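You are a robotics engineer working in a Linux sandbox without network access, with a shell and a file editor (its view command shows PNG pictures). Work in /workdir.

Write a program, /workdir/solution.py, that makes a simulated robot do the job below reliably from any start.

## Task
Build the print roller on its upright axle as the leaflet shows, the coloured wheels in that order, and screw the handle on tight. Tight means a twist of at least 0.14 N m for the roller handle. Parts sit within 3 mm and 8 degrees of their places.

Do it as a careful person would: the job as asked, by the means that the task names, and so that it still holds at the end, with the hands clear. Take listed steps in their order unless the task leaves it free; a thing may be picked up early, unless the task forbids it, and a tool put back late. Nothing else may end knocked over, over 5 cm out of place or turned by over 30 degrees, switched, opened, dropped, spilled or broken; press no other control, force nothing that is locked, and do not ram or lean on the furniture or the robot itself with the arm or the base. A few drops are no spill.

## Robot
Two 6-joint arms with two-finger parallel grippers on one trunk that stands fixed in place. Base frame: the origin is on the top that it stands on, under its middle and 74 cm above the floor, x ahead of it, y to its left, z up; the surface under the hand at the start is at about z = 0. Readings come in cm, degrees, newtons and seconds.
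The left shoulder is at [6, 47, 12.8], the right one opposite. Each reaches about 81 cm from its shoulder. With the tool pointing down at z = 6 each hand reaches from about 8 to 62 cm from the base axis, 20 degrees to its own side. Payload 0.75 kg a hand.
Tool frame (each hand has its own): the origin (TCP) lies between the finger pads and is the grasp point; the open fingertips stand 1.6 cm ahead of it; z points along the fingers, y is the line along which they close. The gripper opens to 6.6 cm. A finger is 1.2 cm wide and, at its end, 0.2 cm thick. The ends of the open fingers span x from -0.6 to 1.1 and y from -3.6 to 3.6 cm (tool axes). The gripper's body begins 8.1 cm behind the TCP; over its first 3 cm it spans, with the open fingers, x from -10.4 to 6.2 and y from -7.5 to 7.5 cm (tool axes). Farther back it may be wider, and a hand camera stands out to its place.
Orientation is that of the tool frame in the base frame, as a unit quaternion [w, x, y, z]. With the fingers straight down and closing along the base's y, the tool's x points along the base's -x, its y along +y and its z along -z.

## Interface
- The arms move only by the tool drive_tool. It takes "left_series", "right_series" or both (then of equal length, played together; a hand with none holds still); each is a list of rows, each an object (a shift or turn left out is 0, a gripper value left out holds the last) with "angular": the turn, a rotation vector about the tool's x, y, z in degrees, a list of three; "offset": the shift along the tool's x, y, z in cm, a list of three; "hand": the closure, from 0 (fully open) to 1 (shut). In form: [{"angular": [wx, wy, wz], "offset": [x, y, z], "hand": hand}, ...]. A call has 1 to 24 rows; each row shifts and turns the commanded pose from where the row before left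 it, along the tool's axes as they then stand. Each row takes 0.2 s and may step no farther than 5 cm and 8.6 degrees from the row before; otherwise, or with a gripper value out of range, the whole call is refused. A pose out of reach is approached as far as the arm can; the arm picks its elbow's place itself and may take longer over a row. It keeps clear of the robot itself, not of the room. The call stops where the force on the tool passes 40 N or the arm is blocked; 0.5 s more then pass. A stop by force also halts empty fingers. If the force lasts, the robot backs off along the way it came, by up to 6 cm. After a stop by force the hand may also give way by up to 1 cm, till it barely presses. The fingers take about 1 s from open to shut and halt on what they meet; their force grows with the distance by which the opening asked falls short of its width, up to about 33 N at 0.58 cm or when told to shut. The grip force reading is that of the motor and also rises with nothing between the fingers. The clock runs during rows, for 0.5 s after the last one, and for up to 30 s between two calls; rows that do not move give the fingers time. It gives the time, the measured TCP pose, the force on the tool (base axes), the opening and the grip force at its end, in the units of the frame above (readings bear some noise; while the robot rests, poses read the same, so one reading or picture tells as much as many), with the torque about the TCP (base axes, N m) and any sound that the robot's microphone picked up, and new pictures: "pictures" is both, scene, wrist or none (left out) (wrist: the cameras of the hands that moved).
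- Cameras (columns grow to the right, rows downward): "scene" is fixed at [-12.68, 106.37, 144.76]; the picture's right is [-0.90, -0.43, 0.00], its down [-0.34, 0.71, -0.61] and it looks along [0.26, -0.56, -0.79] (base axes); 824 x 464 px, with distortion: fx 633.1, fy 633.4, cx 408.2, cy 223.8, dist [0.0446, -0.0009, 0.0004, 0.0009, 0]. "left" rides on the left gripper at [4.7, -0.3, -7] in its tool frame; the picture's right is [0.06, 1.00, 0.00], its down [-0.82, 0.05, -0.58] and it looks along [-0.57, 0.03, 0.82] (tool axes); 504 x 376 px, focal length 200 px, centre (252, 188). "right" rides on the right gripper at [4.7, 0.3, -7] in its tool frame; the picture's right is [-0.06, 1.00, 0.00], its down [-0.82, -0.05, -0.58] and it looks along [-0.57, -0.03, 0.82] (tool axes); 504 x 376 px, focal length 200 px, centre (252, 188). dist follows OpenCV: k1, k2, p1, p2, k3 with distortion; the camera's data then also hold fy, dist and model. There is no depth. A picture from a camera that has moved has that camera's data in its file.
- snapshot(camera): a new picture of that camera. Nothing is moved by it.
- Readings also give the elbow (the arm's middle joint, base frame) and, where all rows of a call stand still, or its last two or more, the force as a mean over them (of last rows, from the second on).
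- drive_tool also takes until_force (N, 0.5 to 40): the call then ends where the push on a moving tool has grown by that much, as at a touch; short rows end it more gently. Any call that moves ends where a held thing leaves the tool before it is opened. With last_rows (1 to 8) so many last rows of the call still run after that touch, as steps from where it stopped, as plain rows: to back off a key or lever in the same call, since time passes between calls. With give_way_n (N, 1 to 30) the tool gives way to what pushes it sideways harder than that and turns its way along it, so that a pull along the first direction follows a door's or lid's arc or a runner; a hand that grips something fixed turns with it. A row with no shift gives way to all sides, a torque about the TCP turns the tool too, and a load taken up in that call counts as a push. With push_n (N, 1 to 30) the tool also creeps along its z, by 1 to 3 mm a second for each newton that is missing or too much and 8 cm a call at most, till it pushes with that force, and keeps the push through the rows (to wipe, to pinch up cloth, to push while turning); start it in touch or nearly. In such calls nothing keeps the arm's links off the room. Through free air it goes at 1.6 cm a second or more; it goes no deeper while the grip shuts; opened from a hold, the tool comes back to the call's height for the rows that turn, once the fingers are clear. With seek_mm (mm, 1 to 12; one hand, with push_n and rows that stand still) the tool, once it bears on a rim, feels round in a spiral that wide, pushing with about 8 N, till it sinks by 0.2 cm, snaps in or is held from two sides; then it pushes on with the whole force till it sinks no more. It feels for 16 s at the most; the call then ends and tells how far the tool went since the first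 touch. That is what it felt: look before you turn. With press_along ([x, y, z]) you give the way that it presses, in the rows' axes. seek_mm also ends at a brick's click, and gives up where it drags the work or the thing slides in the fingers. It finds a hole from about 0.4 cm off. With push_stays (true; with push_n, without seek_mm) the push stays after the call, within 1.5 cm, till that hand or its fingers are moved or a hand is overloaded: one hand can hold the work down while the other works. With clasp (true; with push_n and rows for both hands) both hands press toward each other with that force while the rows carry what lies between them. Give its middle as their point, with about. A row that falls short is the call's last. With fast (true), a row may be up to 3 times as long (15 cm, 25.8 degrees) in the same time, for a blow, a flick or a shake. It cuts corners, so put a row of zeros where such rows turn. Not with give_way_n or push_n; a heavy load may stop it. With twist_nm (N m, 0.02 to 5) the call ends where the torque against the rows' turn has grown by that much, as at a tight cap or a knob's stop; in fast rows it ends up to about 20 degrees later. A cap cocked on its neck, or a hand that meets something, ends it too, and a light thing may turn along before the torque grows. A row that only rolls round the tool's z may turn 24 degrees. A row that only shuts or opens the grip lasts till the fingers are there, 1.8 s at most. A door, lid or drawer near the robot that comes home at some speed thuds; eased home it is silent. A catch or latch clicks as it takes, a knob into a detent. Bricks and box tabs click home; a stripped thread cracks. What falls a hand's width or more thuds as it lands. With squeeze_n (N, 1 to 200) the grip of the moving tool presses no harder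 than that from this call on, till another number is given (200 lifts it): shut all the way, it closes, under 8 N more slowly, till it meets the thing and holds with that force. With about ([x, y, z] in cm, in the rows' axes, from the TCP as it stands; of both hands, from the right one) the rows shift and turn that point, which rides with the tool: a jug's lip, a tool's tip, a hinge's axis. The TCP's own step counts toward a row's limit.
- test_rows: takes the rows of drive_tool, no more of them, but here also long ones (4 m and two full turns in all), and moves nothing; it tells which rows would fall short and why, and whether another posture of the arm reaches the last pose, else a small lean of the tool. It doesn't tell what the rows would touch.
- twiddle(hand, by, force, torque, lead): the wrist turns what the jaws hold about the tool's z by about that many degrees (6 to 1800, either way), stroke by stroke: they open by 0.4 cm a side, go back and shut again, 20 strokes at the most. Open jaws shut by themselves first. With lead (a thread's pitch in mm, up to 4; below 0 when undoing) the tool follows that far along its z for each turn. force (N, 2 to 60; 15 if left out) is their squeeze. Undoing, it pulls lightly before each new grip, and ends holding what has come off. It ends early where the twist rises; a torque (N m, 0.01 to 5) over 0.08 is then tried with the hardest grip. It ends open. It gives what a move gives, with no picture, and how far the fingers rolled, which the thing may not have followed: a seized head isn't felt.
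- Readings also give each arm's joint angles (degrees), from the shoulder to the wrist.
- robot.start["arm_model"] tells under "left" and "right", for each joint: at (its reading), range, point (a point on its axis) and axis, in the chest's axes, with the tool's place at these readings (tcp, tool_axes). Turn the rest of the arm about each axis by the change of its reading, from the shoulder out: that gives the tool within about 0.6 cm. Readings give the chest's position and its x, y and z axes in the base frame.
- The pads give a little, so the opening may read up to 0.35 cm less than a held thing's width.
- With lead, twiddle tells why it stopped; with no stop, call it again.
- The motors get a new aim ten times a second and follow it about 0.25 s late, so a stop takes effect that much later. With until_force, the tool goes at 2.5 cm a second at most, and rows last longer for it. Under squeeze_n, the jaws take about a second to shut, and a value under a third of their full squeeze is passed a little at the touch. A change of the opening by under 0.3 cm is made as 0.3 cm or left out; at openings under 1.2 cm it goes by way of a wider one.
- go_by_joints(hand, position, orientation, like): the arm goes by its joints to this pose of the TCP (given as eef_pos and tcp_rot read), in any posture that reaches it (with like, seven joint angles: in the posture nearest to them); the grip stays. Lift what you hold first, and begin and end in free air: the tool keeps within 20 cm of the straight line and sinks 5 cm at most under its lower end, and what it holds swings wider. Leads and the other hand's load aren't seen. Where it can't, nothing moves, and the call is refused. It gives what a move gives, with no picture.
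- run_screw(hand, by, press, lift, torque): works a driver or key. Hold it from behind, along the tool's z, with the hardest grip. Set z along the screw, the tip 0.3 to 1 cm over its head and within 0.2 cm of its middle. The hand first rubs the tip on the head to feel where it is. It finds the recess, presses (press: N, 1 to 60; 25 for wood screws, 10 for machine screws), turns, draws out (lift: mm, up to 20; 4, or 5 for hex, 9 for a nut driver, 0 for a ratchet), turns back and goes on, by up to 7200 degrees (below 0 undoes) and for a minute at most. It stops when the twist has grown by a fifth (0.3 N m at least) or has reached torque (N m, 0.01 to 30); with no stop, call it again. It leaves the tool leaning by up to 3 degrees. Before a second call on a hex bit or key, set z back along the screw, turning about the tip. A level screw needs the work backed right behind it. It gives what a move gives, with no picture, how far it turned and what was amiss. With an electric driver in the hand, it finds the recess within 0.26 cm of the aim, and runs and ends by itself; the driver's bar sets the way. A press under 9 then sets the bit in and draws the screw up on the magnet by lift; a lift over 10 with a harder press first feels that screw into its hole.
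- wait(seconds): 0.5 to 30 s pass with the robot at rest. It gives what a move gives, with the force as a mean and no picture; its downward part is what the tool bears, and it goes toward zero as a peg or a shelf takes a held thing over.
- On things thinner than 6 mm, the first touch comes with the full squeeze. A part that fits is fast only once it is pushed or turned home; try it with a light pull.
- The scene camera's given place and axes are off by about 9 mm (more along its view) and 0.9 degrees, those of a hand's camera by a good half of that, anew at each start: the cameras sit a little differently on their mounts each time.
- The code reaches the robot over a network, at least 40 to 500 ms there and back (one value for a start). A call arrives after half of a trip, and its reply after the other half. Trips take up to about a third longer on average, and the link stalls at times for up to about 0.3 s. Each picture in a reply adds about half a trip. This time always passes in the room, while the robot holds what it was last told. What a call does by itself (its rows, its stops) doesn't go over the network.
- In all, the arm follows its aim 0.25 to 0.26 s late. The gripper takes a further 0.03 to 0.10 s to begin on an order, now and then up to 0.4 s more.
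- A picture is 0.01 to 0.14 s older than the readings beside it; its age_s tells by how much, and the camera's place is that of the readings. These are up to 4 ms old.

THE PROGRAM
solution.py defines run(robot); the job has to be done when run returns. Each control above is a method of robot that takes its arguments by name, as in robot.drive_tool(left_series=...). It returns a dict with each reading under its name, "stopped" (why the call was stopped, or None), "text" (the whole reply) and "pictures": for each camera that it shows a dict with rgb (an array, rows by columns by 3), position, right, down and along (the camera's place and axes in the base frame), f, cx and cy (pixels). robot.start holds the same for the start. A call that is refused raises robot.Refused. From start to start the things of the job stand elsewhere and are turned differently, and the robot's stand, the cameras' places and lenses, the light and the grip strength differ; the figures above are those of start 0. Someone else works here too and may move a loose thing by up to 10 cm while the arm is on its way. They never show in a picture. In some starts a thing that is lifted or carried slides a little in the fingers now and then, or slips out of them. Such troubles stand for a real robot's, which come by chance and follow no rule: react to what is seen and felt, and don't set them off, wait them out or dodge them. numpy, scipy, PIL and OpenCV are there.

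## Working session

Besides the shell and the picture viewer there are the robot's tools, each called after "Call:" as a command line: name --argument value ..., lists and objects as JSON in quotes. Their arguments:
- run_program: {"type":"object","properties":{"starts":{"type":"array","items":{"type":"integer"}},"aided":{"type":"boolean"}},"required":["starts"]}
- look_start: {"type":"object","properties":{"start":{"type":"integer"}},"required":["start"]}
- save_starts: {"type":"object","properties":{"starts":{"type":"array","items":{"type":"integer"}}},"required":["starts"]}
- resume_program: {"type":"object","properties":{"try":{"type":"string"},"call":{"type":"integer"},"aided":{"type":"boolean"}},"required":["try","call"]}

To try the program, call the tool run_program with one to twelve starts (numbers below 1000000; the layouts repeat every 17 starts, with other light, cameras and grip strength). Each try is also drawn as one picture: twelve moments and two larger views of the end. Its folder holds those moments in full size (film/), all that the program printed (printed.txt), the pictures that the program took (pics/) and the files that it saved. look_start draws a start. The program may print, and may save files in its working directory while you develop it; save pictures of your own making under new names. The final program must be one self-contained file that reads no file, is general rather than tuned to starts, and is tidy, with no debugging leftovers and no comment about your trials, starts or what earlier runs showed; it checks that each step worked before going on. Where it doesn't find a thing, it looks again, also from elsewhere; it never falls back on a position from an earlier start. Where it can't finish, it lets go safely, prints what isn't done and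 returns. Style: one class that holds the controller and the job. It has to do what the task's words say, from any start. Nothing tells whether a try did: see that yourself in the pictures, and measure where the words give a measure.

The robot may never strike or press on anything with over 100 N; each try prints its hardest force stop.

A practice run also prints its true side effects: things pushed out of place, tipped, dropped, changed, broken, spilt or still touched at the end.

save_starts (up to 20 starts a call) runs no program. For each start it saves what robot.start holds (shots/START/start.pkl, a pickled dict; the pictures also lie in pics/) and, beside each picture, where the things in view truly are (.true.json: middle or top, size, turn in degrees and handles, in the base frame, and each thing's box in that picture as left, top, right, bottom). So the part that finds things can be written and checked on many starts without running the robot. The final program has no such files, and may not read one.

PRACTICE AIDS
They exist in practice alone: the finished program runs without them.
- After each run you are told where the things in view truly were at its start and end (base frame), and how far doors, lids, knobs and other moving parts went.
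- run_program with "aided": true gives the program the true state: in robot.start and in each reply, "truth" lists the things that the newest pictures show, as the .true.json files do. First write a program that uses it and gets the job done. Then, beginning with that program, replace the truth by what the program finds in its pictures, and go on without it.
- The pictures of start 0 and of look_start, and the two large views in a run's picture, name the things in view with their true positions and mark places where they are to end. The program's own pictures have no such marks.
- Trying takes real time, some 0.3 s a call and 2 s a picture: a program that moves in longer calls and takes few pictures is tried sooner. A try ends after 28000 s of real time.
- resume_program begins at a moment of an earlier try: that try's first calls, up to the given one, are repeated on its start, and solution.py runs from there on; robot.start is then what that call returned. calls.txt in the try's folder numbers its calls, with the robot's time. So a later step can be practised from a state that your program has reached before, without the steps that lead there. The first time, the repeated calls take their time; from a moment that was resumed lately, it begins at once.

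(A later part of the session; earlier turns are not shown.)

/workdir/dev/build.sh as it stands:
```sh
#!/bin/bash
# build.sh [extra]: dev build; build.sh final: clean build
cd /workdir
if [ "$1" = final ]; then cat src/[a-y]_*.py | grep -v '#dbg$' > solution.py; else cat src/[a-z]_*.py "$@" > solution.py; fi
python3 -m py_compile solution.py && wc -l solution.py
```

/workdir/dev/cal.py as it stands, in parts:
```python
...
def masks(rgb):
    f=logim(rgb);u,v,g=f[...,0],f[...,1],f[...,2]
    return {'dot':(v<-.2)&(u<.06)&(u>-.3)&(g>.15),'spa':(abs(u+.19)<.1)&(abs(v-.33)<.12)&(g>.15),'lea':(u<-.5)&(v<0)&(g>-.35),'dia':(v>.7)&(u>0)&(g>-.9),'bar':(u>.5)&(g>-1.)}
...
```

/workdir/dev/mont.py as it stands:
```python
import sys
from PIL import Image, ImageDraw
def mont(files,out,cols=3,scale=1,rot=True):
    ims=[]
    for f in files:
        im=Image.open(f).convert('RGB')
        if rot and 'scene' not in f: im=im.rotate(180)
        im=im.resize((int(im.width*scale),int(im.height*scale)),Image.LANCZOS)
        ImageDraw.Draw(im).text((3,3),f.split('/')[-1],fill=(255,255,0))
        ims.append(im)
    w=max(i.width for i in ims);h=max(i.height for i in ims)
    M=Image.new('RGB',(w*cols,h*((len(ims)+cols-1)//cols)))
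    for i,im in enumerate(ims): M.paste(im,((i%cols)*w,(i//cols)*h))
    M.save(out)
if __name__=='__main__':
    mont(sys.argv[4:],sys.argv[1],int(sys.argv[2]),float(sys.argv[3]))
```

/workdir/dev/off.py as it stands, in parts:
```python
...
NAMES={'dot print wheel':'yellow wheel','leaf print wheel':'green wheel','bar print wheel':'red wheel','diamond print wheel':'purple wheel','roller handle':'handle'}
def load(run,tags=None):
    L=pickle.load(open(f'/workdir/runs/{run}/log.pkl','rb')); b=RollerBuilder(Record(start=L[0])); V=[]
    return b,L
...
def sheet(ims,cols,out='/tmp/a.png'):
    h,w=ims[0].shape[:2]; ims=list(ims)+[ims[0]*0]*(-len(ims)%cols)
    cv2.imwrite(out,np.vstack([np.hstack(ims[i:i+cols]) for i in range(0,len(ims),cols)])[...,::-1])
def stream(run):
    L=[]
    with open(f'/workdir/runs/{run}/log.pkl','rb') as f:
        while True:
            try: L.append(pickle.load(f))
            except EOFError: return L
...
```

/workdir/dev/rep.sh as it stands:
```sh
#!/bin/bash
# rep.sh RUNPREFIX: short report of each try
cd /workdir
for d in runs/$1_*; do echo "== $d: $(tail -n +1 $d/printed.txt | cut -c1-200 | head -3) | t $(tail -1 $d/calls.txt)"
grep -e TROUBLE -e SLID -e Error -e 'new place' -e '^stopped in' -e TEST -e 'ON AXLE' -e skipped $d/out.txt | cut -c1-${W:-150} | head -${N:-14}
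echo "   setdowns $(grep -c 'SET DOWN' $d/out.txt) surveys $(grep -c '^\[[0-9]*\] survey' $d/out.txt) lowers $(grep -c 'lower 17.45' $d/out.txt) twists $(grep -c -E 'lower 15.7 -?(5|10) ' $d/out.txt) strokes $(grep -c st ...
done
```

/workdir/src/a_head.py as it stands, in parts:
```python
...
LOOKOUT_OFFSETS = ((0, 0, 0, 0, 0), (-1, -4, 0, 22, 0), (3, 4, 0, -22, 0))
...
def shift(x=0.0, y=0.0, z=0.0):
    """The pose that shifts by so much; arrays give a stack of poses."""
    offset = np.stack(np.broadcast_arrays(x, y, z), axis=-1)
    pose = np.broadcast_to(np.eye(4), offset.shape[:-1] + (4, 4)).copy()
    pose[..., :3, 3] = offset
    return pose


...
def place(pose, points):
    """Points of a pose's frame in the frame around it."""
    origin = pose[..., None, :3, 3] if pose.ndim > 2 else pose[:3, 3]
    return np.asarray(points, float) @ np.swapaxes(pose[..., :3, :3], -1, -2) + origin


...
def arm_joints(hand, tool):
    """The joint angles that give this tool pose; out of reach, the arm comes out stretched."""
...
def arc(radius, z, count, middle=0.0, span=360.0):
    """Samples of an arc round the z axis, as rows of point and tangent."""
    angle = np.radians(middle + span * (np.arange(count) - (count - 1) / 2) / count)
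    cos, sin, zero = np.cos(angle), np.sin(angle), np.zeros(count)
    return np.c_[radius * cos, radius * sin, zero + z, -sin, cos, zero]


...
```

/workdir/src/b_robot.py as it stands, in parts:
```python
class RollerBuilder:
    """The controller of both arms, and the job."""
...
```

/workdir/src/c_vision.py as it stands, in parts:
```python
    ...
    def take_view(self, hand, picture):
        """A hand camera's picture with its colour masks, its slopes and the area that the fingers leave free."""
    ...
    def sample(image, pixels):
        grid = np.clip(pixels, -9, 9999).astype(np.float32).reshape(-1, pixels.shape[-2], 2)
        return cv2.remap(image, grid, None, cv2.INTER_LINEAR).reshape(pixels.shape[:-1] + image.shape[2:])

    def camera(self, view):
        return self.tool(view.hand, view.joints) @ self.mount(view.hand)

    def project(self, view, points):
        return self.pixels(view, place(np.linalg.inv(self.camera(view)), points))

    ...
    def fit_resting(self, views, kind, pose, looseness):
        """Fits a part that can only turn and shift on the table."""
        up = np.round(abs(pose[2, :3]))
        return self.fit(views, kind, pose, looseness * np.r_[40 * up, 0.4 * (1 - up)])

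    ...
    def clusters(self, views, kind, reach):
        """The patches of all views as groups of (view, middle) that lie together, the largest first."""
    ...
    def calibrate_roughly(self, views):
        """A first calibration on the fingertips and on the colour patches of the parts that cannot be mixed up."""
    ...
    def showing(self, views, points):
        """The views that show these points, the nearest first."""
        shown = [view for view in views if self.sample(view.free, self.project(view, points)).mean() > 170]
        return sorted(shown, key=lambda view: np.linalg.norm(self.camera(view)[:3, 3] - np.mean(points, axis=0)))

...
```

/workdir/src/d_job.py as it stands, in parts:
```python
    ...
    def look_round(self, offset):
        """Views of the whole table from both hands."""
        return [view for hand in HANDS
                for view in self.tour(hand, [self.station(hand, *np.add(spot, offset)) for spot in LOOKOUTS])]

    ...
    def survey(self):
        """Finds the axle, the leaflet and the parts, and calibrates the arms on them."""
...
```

```bash
cd /workdir/runs/027_start103/pics; python3 /workdir/dev/mont.py /tmp/a.png 5 0.6 233_left.png 239_left.png 241_left.png 242_left.png 246_left.png 248_left.png 251_left.png 256_left.png 259_left.png 262_left.png 265_left.png 268_left.png 270_left.png 272_left.png 275_left.png 277_left.png 279_left.png 284_right.png 288_right.png 290_right.png 292_right.png 294_right.png 296_right.png 298_right.png 304_left.png;  python3 /workdir/dev/mont.py /tmp/b.png 5 0.6 323_right.png 327_right.png 329_right.png 331_right.png 333_right.png 335_right.png 337_right.png 343_left.png 346_left.png 348_left.png 350_left.png 352_left.png 354_left.png 359_left.png 364_right.png 367_right.png 369_right.png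 371_right.png 373_right.png 375_right.png 380_right.png 382_right.png 383_right.png 387_right.png 390_right.png
```

```text
(no output)
```

View /tmp/a.png

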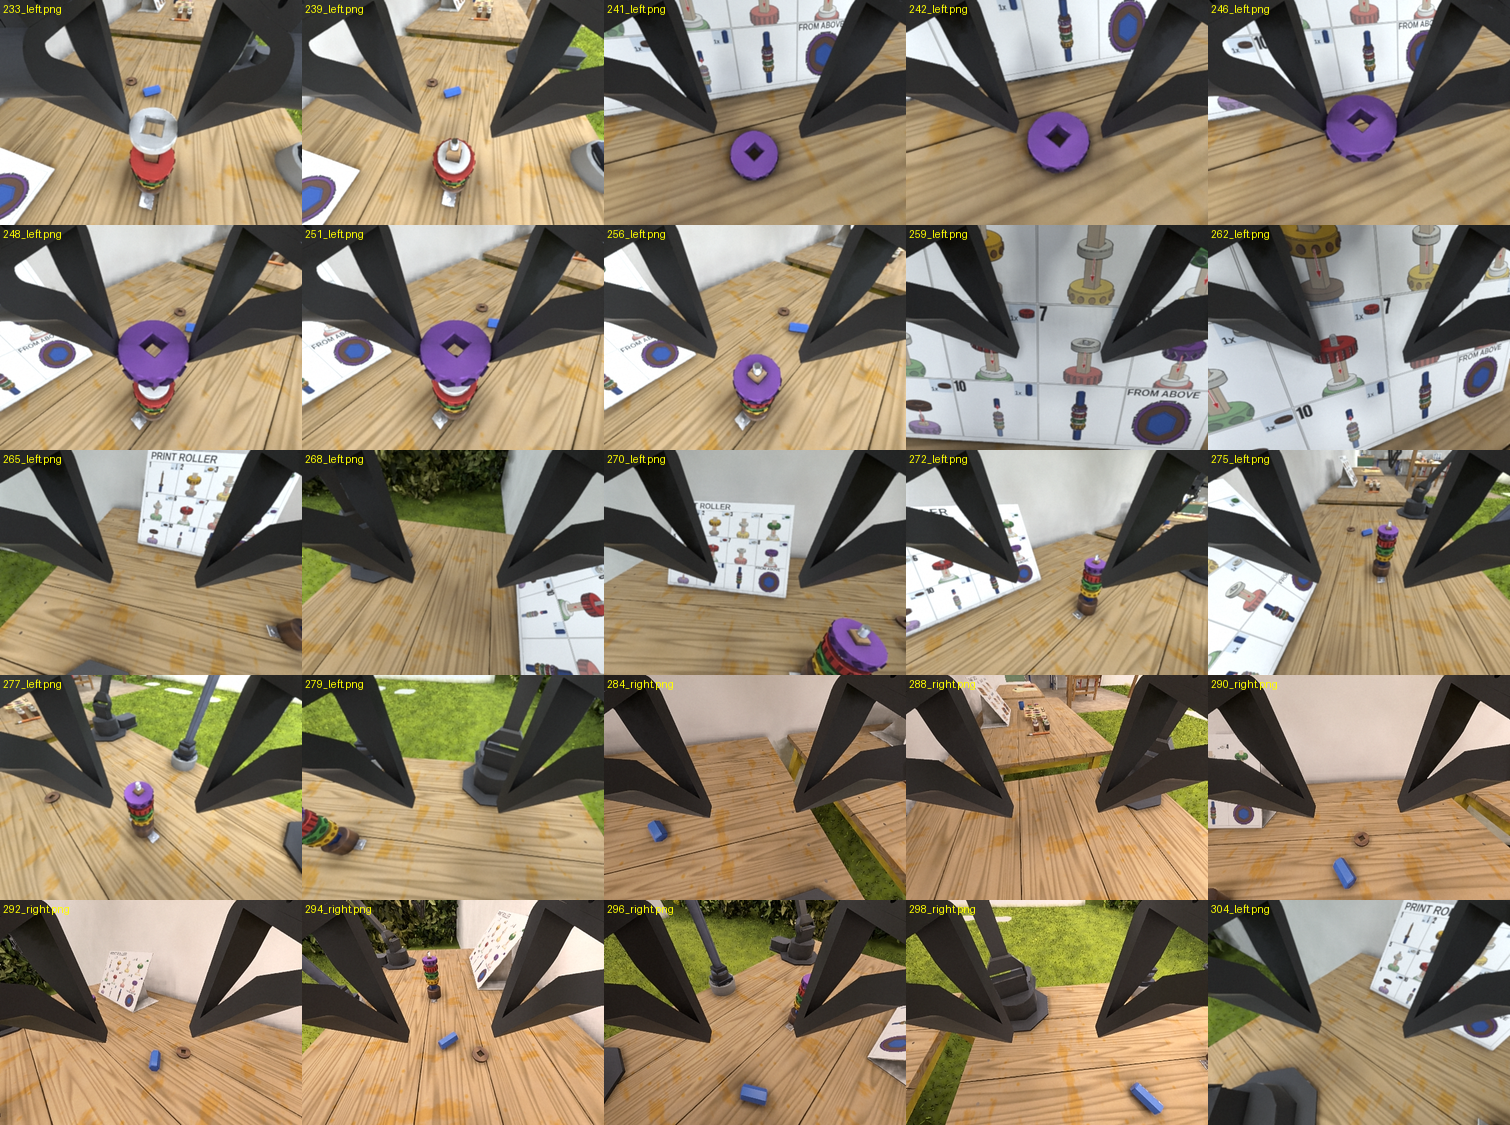

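View /tmp/b.png

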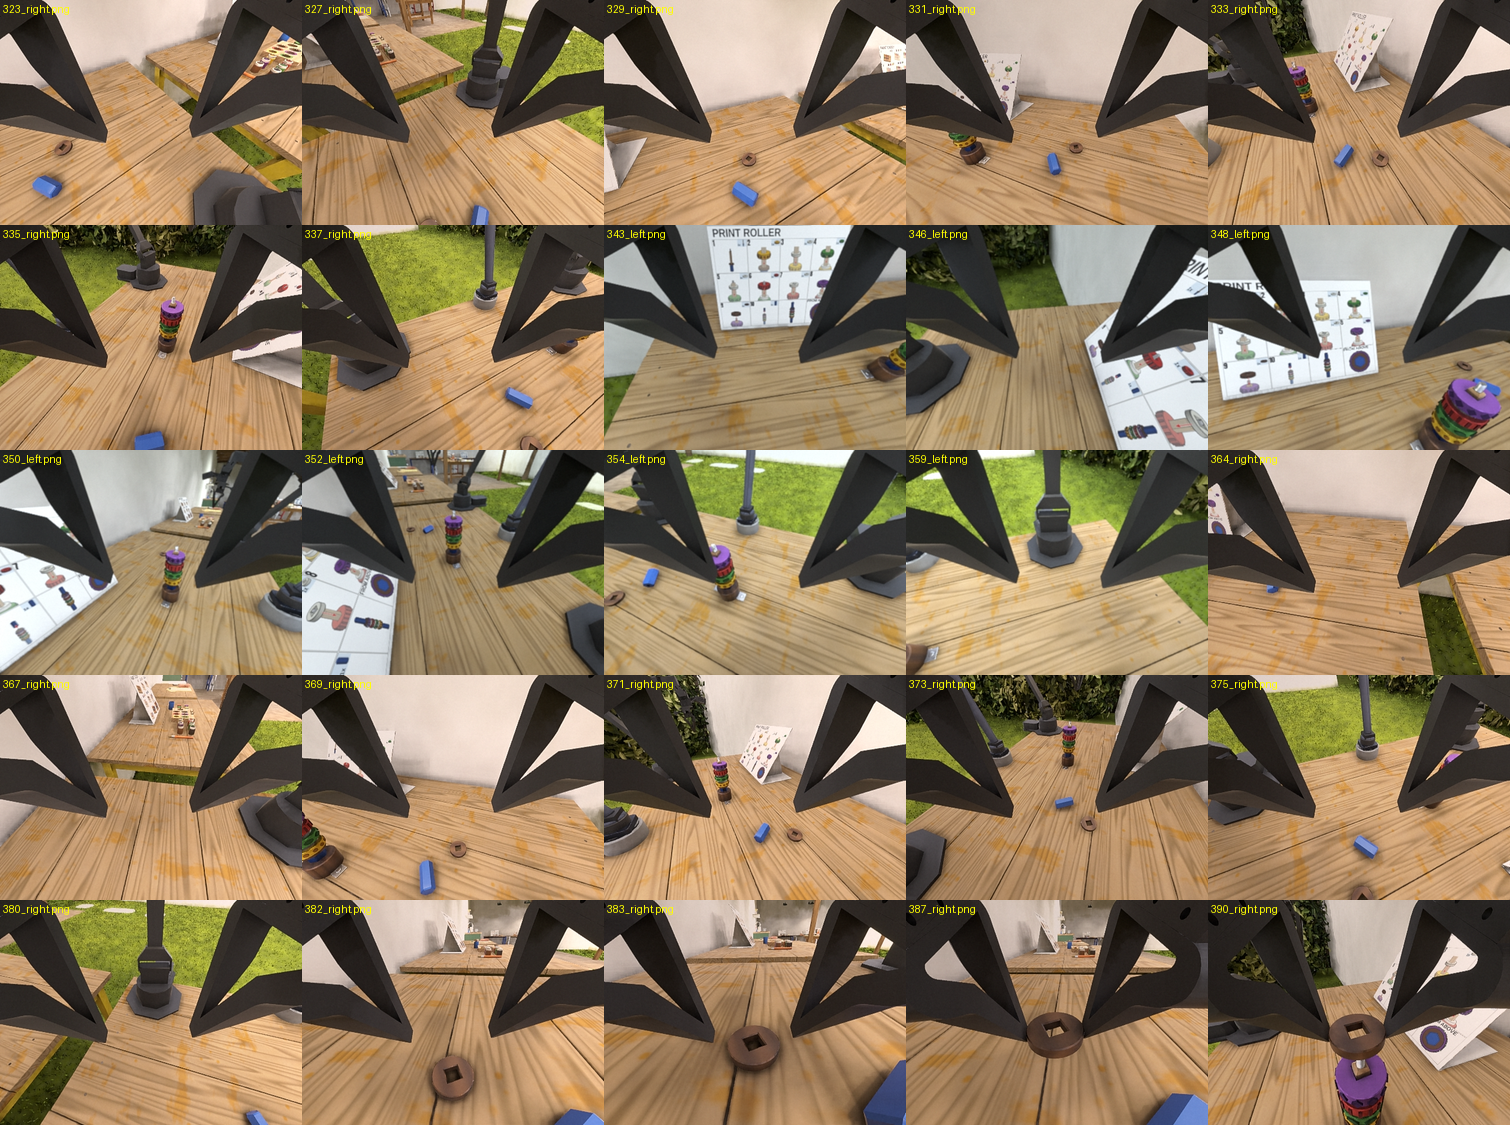

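```bash
cd /workdir; dev/build.sh; cat dev/replay.py; cat dev/replayall.sh; cat dev/col.py | head -50; ls shots | wc -l; ls shots; df -h /workdir | tail -1; du -sh runs
```

```text
1542 solution.py
"""replay.py RUN...: survey and measure_axle on logged pictures, then the shaft's offset in the later views"""
import sys,glob,re,json; sys.path.insert(0,'/workdir/dev')
from off import *
import off
SEEN=[]
off.say=lambda *a: SEEN.append(a) if "seen" in str(a[0]) else 0
def replay(run):
    SEEN.clear()
    L=stream(run); b=RollerBuilder(Record(start=L[0])); byn={x['n']:x for x in L[1:]}
    txt=open(f'/workdir/runs/{run}/out.txt').read().split('\n')
    num=lambda l:int(re.match(r'\[(\d+)',l)[1])
    ns=[0]+[num(l) for l in txt if '] survey' in l]; n1=num([l for l in txt if re.search(r'\] shaft \d',l)][0])
    get=lambda a,z:[view(b,byn[n],list(byn[n]['pictures'])[0]) for n in range(a+1,z+1) if byn[n].get('pictures')]
    rounds=iter(zip(ns,ns[1:]))
    b.look_round=lambda offset:get(*next(rounds,(0,0)))
    b.survey()
    V=get(ns[-1],n1)
    b.tour=lambda hand,st:[v for v in V if v.hand==hand]
    b.measure_axle()
    lay=int(run.split('start')[1])%17
    TP=np.array([t['centre'][:2] for f in glob.glob(f'/workdir/shots/{lay}/pics/*.true.json') for t in json.load(open(f))['things'] if t['name']!='leaflet'])
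    off_=[np.linalg.norm(TP-p.pose[:2,3],axis=1).min() for p in [b.axle]+b.parts]
    m=[np.mean([a[4] for a in SEEN if a[1]==h],0) for h in HANDS]
    S=[view(b,byn[num(l)],list(byn[num(l)]['pictures'])[0]) for l in txt if 'SEATED' in l][:4]
    print('%-12s parts %d true: axle %.2f parts %.2f max %.2f | hands differ %.2f | later'%(run,len(b.parts),off_[0],np.mean(off_[1:]),np.max(off_[1:]),np.linalg.norm(m[0]-m[1])),np.array([apart(b.fit([v],'shaft',b.axle.pose,(0,0,0,.25,.25,0),600).pose,b.axle.pose) for v in S]),flush=True)
for run in sys.argv[1:]: replay(run)
cd /workdir
(python3 dev/replay.py 024_start28 024_start11 024_start45 022_start12 022_start18 022_start19 022_start20 022_start21 >/tmp/o0 & python3 dev/replay.py 022_start22 022_start34 022_start42 022_start47 022_start50 022_start6 019_start7 019_start15 019_start10 > /tmp/o1; wait); cat /tmp/o0 /tmp/o1
import pickle,json,cv2,numpy as np
S={}
W=[]
for s in range(17):
    st=pickle.load(open(f'../shots/{s}/start.pkl','rb'))
    for cam in ('left','right','scene'):
        im=st['pictures'][cam]['rgb'].astype(float)
        T=json.load(open(f'../shots/{s}/pics/000_{cam}.true.json'))['things']
        l=np.log(im+4); u=l[...,0]-l[...,1]; v=l[...,2]-l[...,1]
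        wood=(u>.08)&(u<.5)&(v<-.15)&(v>-.7)&(im[...,1]>50)
        w=np.median(l[wood],axis=0); W.append([w[0]-w[1],w[2]-w[1],np.exp(w[1]),wood.mean()])
        l-=w
        for t in T:
            if 'box' not in t or t['name'] in('leaflet','roller axle'): continue
            a,b,c,d=t['box']
            if c-a<14 or d-b<12 or a<2 or b<2 or c>im.shape[1]-3: continue
            yy,xx=np.mgrid[b:d,a:c]; r=np.hypot((xx-(a+c)/2)/(c-a)*2,(yy-(b+d)/2)/(d-b)*2)
            m=(r>.5)&(r<.75) if 'handle' not in t['name'] else r<.5
            p=l[b:d,a:c][m]; q=np.median(p,axis=0)
            if np.median(np.abs(p-q))>.15 or q[1]<-1.2: continue
            S.setdefault(t['name'],[]).append([q[0]-q[1],q[2]-q[1],q[1],q.max()])
np.set_printoptions(precision=2,suppress=True)
print('wood',np.percentile(W,[0,10,50,90,100],axis=0).T)
for k,v in S.items(): print(k,len(v));print(np.percentile(v,[0,10,50,90,100],axis=0).T)
17
0
1
10
11
12
13
14
15
16
2
3
4
5
6
7
8
9
/dev/vda        252G  8.3G   73G  11% /
6.7G	runs
```

Call:
run_program --starts '[103]'

```text
start 103: the program ran to its end; ended at 829 s after 397 calls; force stops 0; side effects: none; picture: runs/028_start103/film.png
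truly, at the start (base frame, cm): dot print wheel middle [21.2, -12.4, 0.8], turned 91.0 degrees; spacer middle [16.9, 25.9, 0.5], turned -165.0 degrees; leaf print wheel middle [21.5, 4.7, 0.8], turned -64.0 degrees; spacer middle [19.3, 15.9, 0.5], turned -74.0 degrees; bar print wheel middle [42.1, -4.6, 0.8], turned 40.0 degrees; spacer middle [44.4, 15.4, 0.5], turned 174.0 degrees; diamond print wheel middle [41.8, 32.7, 0.8], turned -151.0 degrees; end disc middle [44.7, -20.9, 0.5], turned -62.0 degrees; roller handle middle [36.2, -16.5, 1.3], turned -145.0 degrees; roller axle middle [31.0, 8.0, 9.6], turned -90.0 degrees; leaflet middle [61.9, 31.1, 13.3], turned -94.0 degrees
truly, at the end (base frame, cm): dot print wheel middle [31.0, 8.0, 7.9], turned -3.0 degrees; leaf print wheel middle [31.0, 8.0, 10.4], turned -4.0 degrees; bar print wheel middle [31.0, 8.0, 12.9], turned 86.0 degrees; diamond print wheel middle [31.0, 8.0, 15.3], turned 176.0 degrees; end disc middle [31.0, 8.0, 16.6], turned 178.0 degrees; roller handle middle [31.0, 8.0, 19.9], turned 86.0 degrees; leaflet middle [61.9, 31.1, 13.3], turned -94.0 degrees
The roller is built and its handle is tight.
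```

```bash
cd /workdir; dev/build.sh final; dev/rep.sh 028; grep -e survey -e axle -e "end disc" runs/028_start103/out.txt | cut -c1-220; ls runs | sed 's/_start.*//' | sort | uniq -c | tr '\n' ' '; ls runs/*/log.pkl | wc -l
```

```text
1466 solution.py
== runs/028_start103: The roller is built and its handle is tight. | t 397 828.9 s drive_tool
[235]   again 0.73 0.95 1.0 change [-0.41 -0.83 -6.16 -0.03  0.09 -0.01] SLID
[255]   again 0.67 0.95 1.0 change [ -0.37  -0.32 -11.96  -0.01  -0.    -0.04] SLID
[255] TROUBLE the handle has moved in the fingers
[280]   again 0.67 0.95 1.0 change [-1.86  0.98  0.25 -0.01 -0.   -0.3 ] SLID
[280] TROUBLE the handle has moved in the fingers
   setdowns 3 surveys 1 lowers 9 twists 0 strokes 5 [397] cpu 36.6
[36] survey 9 44 [-0.06 -0.03 -0.02  0.2  -0.14  0.41  0.3   0.17  0.05 -0.18  0.12  0.22 -0.06  0.03  0.02] [ 1.34  0.02  0.35 -3.63  3.62  1.32  0.29 -0.12  0.09 -0.58 -0.13 -0.18  1.44  0.15 -0.11]
[36] axle [31.04  8.16] leaflet [52.46 31.71] ['yellow wheel', 'green wheel', 'red wheel', 'purple wheel']
[193] TAKE end disc [ 44.64 -20.86   0.45] right cost 0.32 joints [  29.05   40.77   70.12   13.45   84.78 -155.85] pitch -22.0
[195] confirm end disc 0.59 0.94 1.0 moved [ 0.    0.   16.87  0.1   0.03  0.  ]
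[196] confirm end disc 0.52 0.94 1.0 moved [ 0.    0.   12.76  0.02  0.04  0.  ]
[211] SEATED end disc 0.57 0.91 1.0 [ 0.    0.    0.   -0.09 -0.01  0.  ]
      1 002       2 003       1 004       1 005       1 006       1 007       1 008       1 009       1 010       1 011       1 012       1 013       1 014       2 015       4 016       1 017      12 018       4 019       1 020       1 021      12 022       1 023       4 024       8 025       6 026      12 027       1 028 70
```

```bash
cd /workdir; cat > dev/pics.py <<'EOF'
"""views from the pics folder of a run (no log needed)"""
import sys,json; sys.path.insert(0,'/workdir/dev')
from off import *
import off
def pic(run,name):
    j=json.load(open(f'/workdir/runs/{run}/pics/{name}.json')); j['rgb']=cv2.imread(f'/workdir/runs/{run}/pics/{name}.png')[...,::-1].copy(); return j
def cam(j): return np.r_[np.array([j[k] for k in ("right","down","along","position")]).T,[[0,0,0,1]]]
def names(run): return sorted(f.split('/')[-1][:-4] for f in glob.glob(f'/workdir/runs/{run}/pics/*.png') if '/000_' not in f)
def pview(b,run,name,opening=6.6):
    j=pic(run,name); h=name.split('_')[1]; a=b.arms[h]
    a.joints=arm_joints(h,cam(j)@np.linalg.inv(a.mount)); a.opening=opening
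    v=b.take_view(h,j); v.name=name; return v
def truth(start):
    T=json.load(open(f'/workdir/shots/{start%17}/pics/000_scene.true.json'))['things']
    return [(NAMES.get(t['name'],t['name']),np.array(t['centre'])) for t in T]
EOF
cat > /tmp/t1.py <<'EOF'
import sys; sys.path.insert(0,'/workdir/dev')
from pics import *
run='027_start103'
b=RollerBuilder(Record(start=stream('028_start103')[0]))
N=names(run); V=[pview(b,run,n) for n in N[:14]]
b.calibrate_roughly(V)
def report(V):
    for g in b.clusters(V,'end disc',2.0):
        middle=np.median([m for _,m in g],axis=0)
        nearest = sorted((view for view, _ in g), key=lambda v: np.linalg.norm(b.camera(v)[:3, 3] - middle))
        pose=shift(*middle)
        fit=b.fit_resting(nearest[:2],'end disc',pose,1.1); fit=b.fit_resting(nearest[:2],'end disc',fit.pose,.3)
        print(middle,len(g),[v.name for v in nearest],round(fit.edges,2),round(fit.colour,2),round(fit.shown,2),fit.pose[:2,3])
report(V)
b.look_round=lambda o:V
b.survey(); print([(p.kind,p.pose[:2,3]) for p in b.parts])
ims=[]
for lo,hi in((0,48),(265,298),(304,337),(343,380)):
    W=[pview(b,run,n) for n in N if lo<=int(n[:3])<=hi]; print(lo); report(W)
    for v in W:
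        P=shift(44.7,-20.9,.45)
        if v.hand=='right' and b.showing([v],P[None,:3,3]):
            c=b.project(v,P[:3,3]); cr=lambda im:cv2.resize(cv2.getRectSubPix(im,(50,50),tuple(map(float,c))),None,fx=4,fy=4,interpolation=cv2.INTER_NEAREST)
            ims.append(np.hstack([cr(np.clip(v.rgb,0,255).astype(np.uint8)),cr(np.dstack([v.masks['end disc']]*3))]))
            ring=b.sample(v.tones,b.project(v,place(P,arc(1.6,.45,16)[:,:3]))); print(v.name,np.percentile(ring,[20,50,80],axis=0).T.ravel(), b.arms['right'].wood)
sheet(ims,4)
EOF
python3 /tmp/t1.py
```

```text
[41.11 32.39  0.45] 3 ['011_left', '013_left', '016_left'] 0.43 0.21 1.0 [41.  31.7]
[44.75 32.5   0.45] 1 ['006_left'] 0.5 0.31 1.0 [44.08 32.45]
[72.88 28.82  0.45] 1 ['013_left'] 0.53 0.74 1.0 [71.94 27.67]
[ 15.34 -49.42   0.45] 1 ['018_left'] 0.42 0.32 1.0 [ 15.   -50.42]
[  5.95 -34.85   0.45] 1 ['018_left'] 0.59 0.52 1.0 [  5.79 -33.97]
[66.58 21.93  0.45] 1 ['018_left'] 0.49 0.75 1.0 [66.36 22.73]
[ 1.62 38.16  0.45] 1 ['042_right'] 0.6 0.48 1.0 [ 3.75 36.55]
[ 44.84 -20.89   0.45] 1 ['042_right'] 0.64 0.93 1.0 [ 44.89 -20.9 ]
[('yellow wheel', array([ 21.29, -12.15])), ('green wheel', array([21.58,  4.84])), ('red wheel', array([42.23, -4.54])), ('purple wheel', array([41.96, 32.71])), ('spacer', array([17.09, 26.05])), ('spacer', array([44.51, 15.37])), ('spacer', array([19.37, 16.05])), ('end disc', array([71.87, 27.95])), ('handle', array([ 36.28, -16.4 ]))]
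0
[40.89 32.49  0.45] 3 ['011_left', '013_left', '016_left'] 0.44 0.18 1.0 [40.9  31.74]
[44.65 32.6   0.45] 1 ['006_left'] 0.5 0.32 1.0 [44.   32.53]
[ 15.23 -49.95   0.45] 1 ['018_left'] 0.42 0.32 1.0 [ 14.89 -50.98]
[  5.76 -35.3    0.45] 1 ['018_left'] 0.6 0.52 1.0 [  5.57 -34.44]
[ 1.52 38.16  0.45] 1 ['042_right'] 0.6 0.5 1.0 [ 3.59 36.39]
[ 44.72 -20.9    0.45] 1 ['042_right'] 0.64 0.93 1.0 [ 44.75 -20.92]
037_right [ 0.07  0.09  0.1   0.04  0.08  0.1  -0.44 -0.41 -0.31] [ 0.23 -0.3   5.12]
040_right [ 0.09  0.1   0.1   0.02  0.06  0.08 -0.5  -0.44 -0.38] [ 0.23 -0.3   5.12]
042_right [ 0.04  0.05  0.06  0.07  0.09  0.12 -0.34 -0.3  -0.22] [ 0.23 -0.3   5.12]
265
[39.76 -4.94  0.45] 1 ['270_left'] 0.53 0.66 1.0 [39.78 -4.65]
[ 15.35 -48.62   0.45] 1 ['275_left'] 0.42 0.3 1.0 [ 15.32 -49.83]
[  8.25 -35.19   0.45] 1 ['275_left'] 0.6 0.33 1.0 [  8.   -34.62]
[ 21.14 -20.71   0.45] 1 ['275_left'] 0.47 0.31 1.0 [ 21.03 -21.86]
[19.37 -1.5   0.45] 1 ['277_left'] 0.51 0.31 1.0 [20.37 -3.12]
[26.03 -4.52  0.45] 1 ['277_left'] 0.42 0.19 1.0 [25.53 -5.18]
[31.15  8.92  0.45] 1 ['277_left'] 0.44 0.53 1.0 [30.63  8.94]
[20.74 51.06  0.45] 1 ['294_right'] 0.55 0.31 1.0 [21.02 50.76]
[ 2.14 38.65  0.45] 1 ['294_right'] 0.56 0.44 1.0 [ 2.66 37.17]
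[29.95 13.26  0.45] 1 ['294_right'] 0.49 0.58 1.0 [28.81 12.65]
[ 44.71 -20.9    0.45] 1 ['294_right'] 0.68 0.86 1.0 [ 44.73 -20.96]
290_right [ 0.08  0.09  0.1   0.03  0.08  0.09 -0.44 -0.41 -0.31] [ 0.23 -0.3   5.15]
292_right [ 0.07  0.1   0.1   0.02  0.07  0.11 -0.49 -0.42 -0.35] [ 0.23 -0.3   5.15]
294_right [ 0.04  0.06  0.07  0.07  0.08  0.11 -0.37 -0.33 -0.23] [ 0.23 -0.3   5.15]
304
[ 44.74 -20.75   0.45] 2 ['333_right', '329_right'] 0.64 0.65 1.0 [ 44.82 -20.86]
[43.25 -0.54  0.45] 1 ['309_left'] 0.49 0.12 1.0 [43.07  0.48]
[ 37.93 -15.6    0.45] 1 ['314_left'] 0.55 0.47 1.0 [ 37.36 -14.55]
[31.58  9.5   0.45] 1 ['316_left'] 0.46 0.46 1.0 [31.18  8.74]
[28.9  53.98  0.45] 1 ['333_right'] 0.62 0.38 1.0 [28.31 52.96]
[31.97 12.17  0.45] 1 ['333_right'] 0.48 0.54 0.95 [31.77 12.94]
[13.89 53.66  0.45] 1 ['335_right'] 0.37 0.18 1.0 [13.95 53.32]
[30.68 30.62  0.45] 1 ['335_right'] 0.44 0.22 1.0 [30.27 29.09]
323_right [ 0.08  0.09  0.1   0.03  0.06  0.1  -0.51 -0.45 -0.36] [ 0.23 -0.31  5.1 ]
329_right [ 0.08  0.09  0.1   0.03  0.07  0.1  -0.45 -0.41 -0.31] [ 0.23 -0.31  5.1 ]
331_right [ 0.08  0.09  0.11  0.03  0.06  0.09 -0.56 -0.5  -0.39] [ 0.23 -0.31  5.1 ]
333_right [ 0.05  0.07  0.08  0.05  0.08  0.1  -0.4  -0.34 -0.26] [ 0.23 -0.31  5.1 ]
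343
[ 44.72 -20.93   0.45] 3 ['373_right', '348_left', '352_left'] 0.6 0.87 1.0 [ 44.71 -20.84]
[31.73 13.09  0.45] 2 ['369_right', '371_right'] 0.48 0.46 0.96 [30.75 12.62]
[ 38.81 -27.12   0.45] 1 ['350_left'] 0.63 0.36 1.0 [ 39.34 -25.85]
[ 21.94 -54.44   0.45] 1 ['352_left'] 0.63 0.49 1.0 [ 21.23 -55.  ]
[ 15.75 -47.92   0.45] 1 ['352_left'] 0.35 0.31 1.0 [ 16.28 -47.24]
[ 34.31 -21.03   0.45] 1 ['352_left'] 0.55 0.51 1.0 [ 34.56 -21.09]
[30.8   8.07  0.45] 1 ['354_left'] 0.39 0.64 1.0 [30.41  8.47]
[ 1.95 38.66  0.45] 1 ['373_right'] 0.53 0.53 1.0 [ 2.33 37.25]
[29.46 14.12  0.45] 1 ['373_right'] 0.51 0.31 1.0 [30.63 14.61]
369_right [ 0.07  0.08  0.09  0.04  0.08  0.1  -0.44 -0.4  -0.3 ] [ 0.23 -0.31  5.09]
371_right [ 0.09  0.1   0.1   0.04  0.05  0.09 -0.48 -0.44 -0.37] [ 0.23 -0.31  5.09]
373_right [ 0.03  0.04  0.04  0.1   0.12  0.15 -0.32 -0.27 -0.19] [ 0.23 -0.31  5.09]
```

View /tmp/a.png

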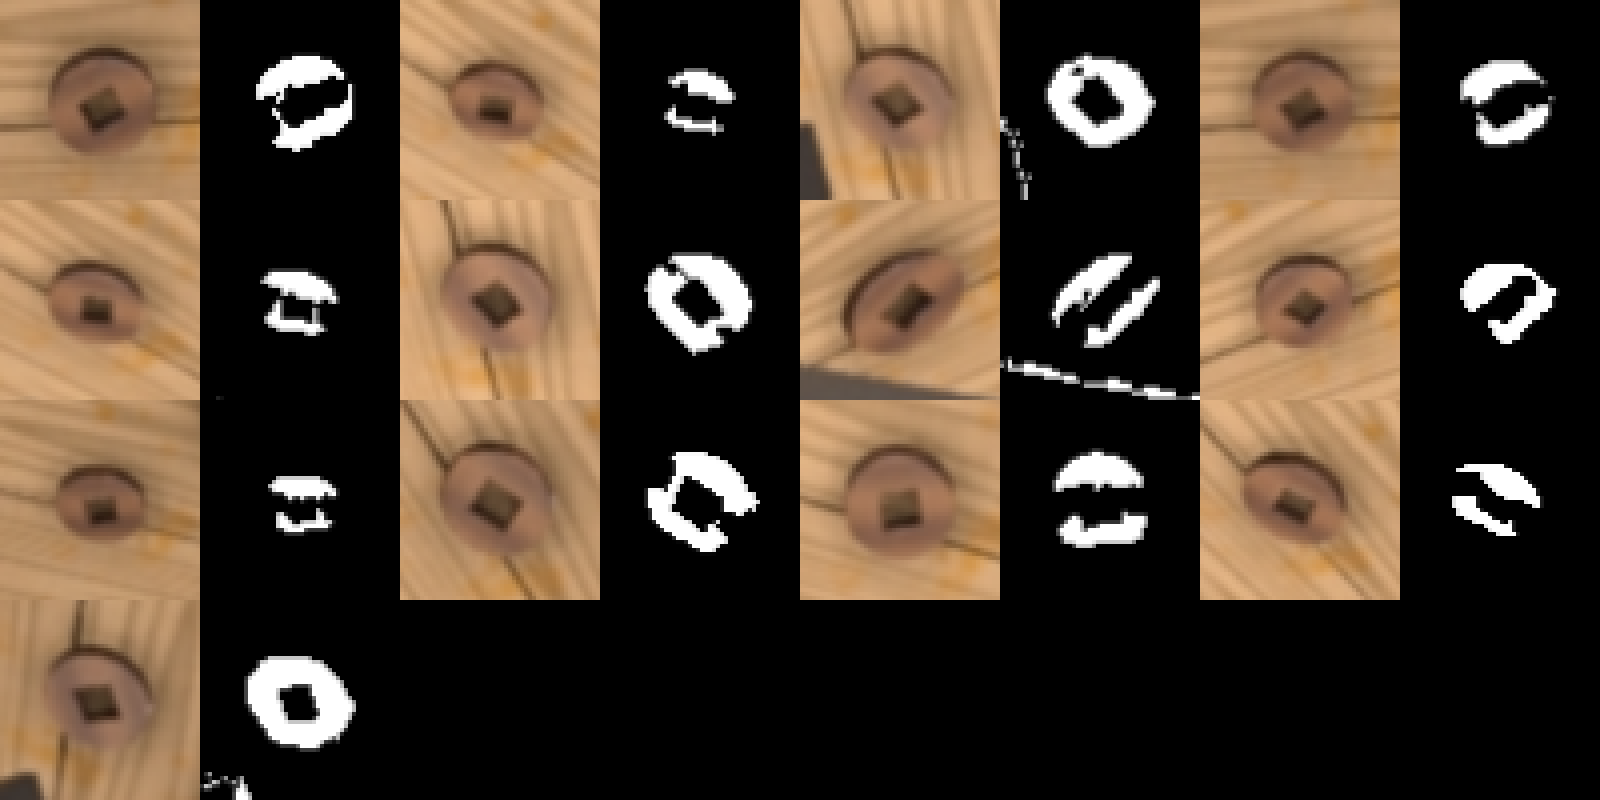

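```bash
cd /workdir; cat > dev/survey_only.py <<'EOF'

def job(b):
    views = b.look_round(LOOKOUT_OFFSETS[0])
    print(len(views), "views")
EOF
dev/build.sh dev/survey_only.py
```

```text
1546 solution.py
```

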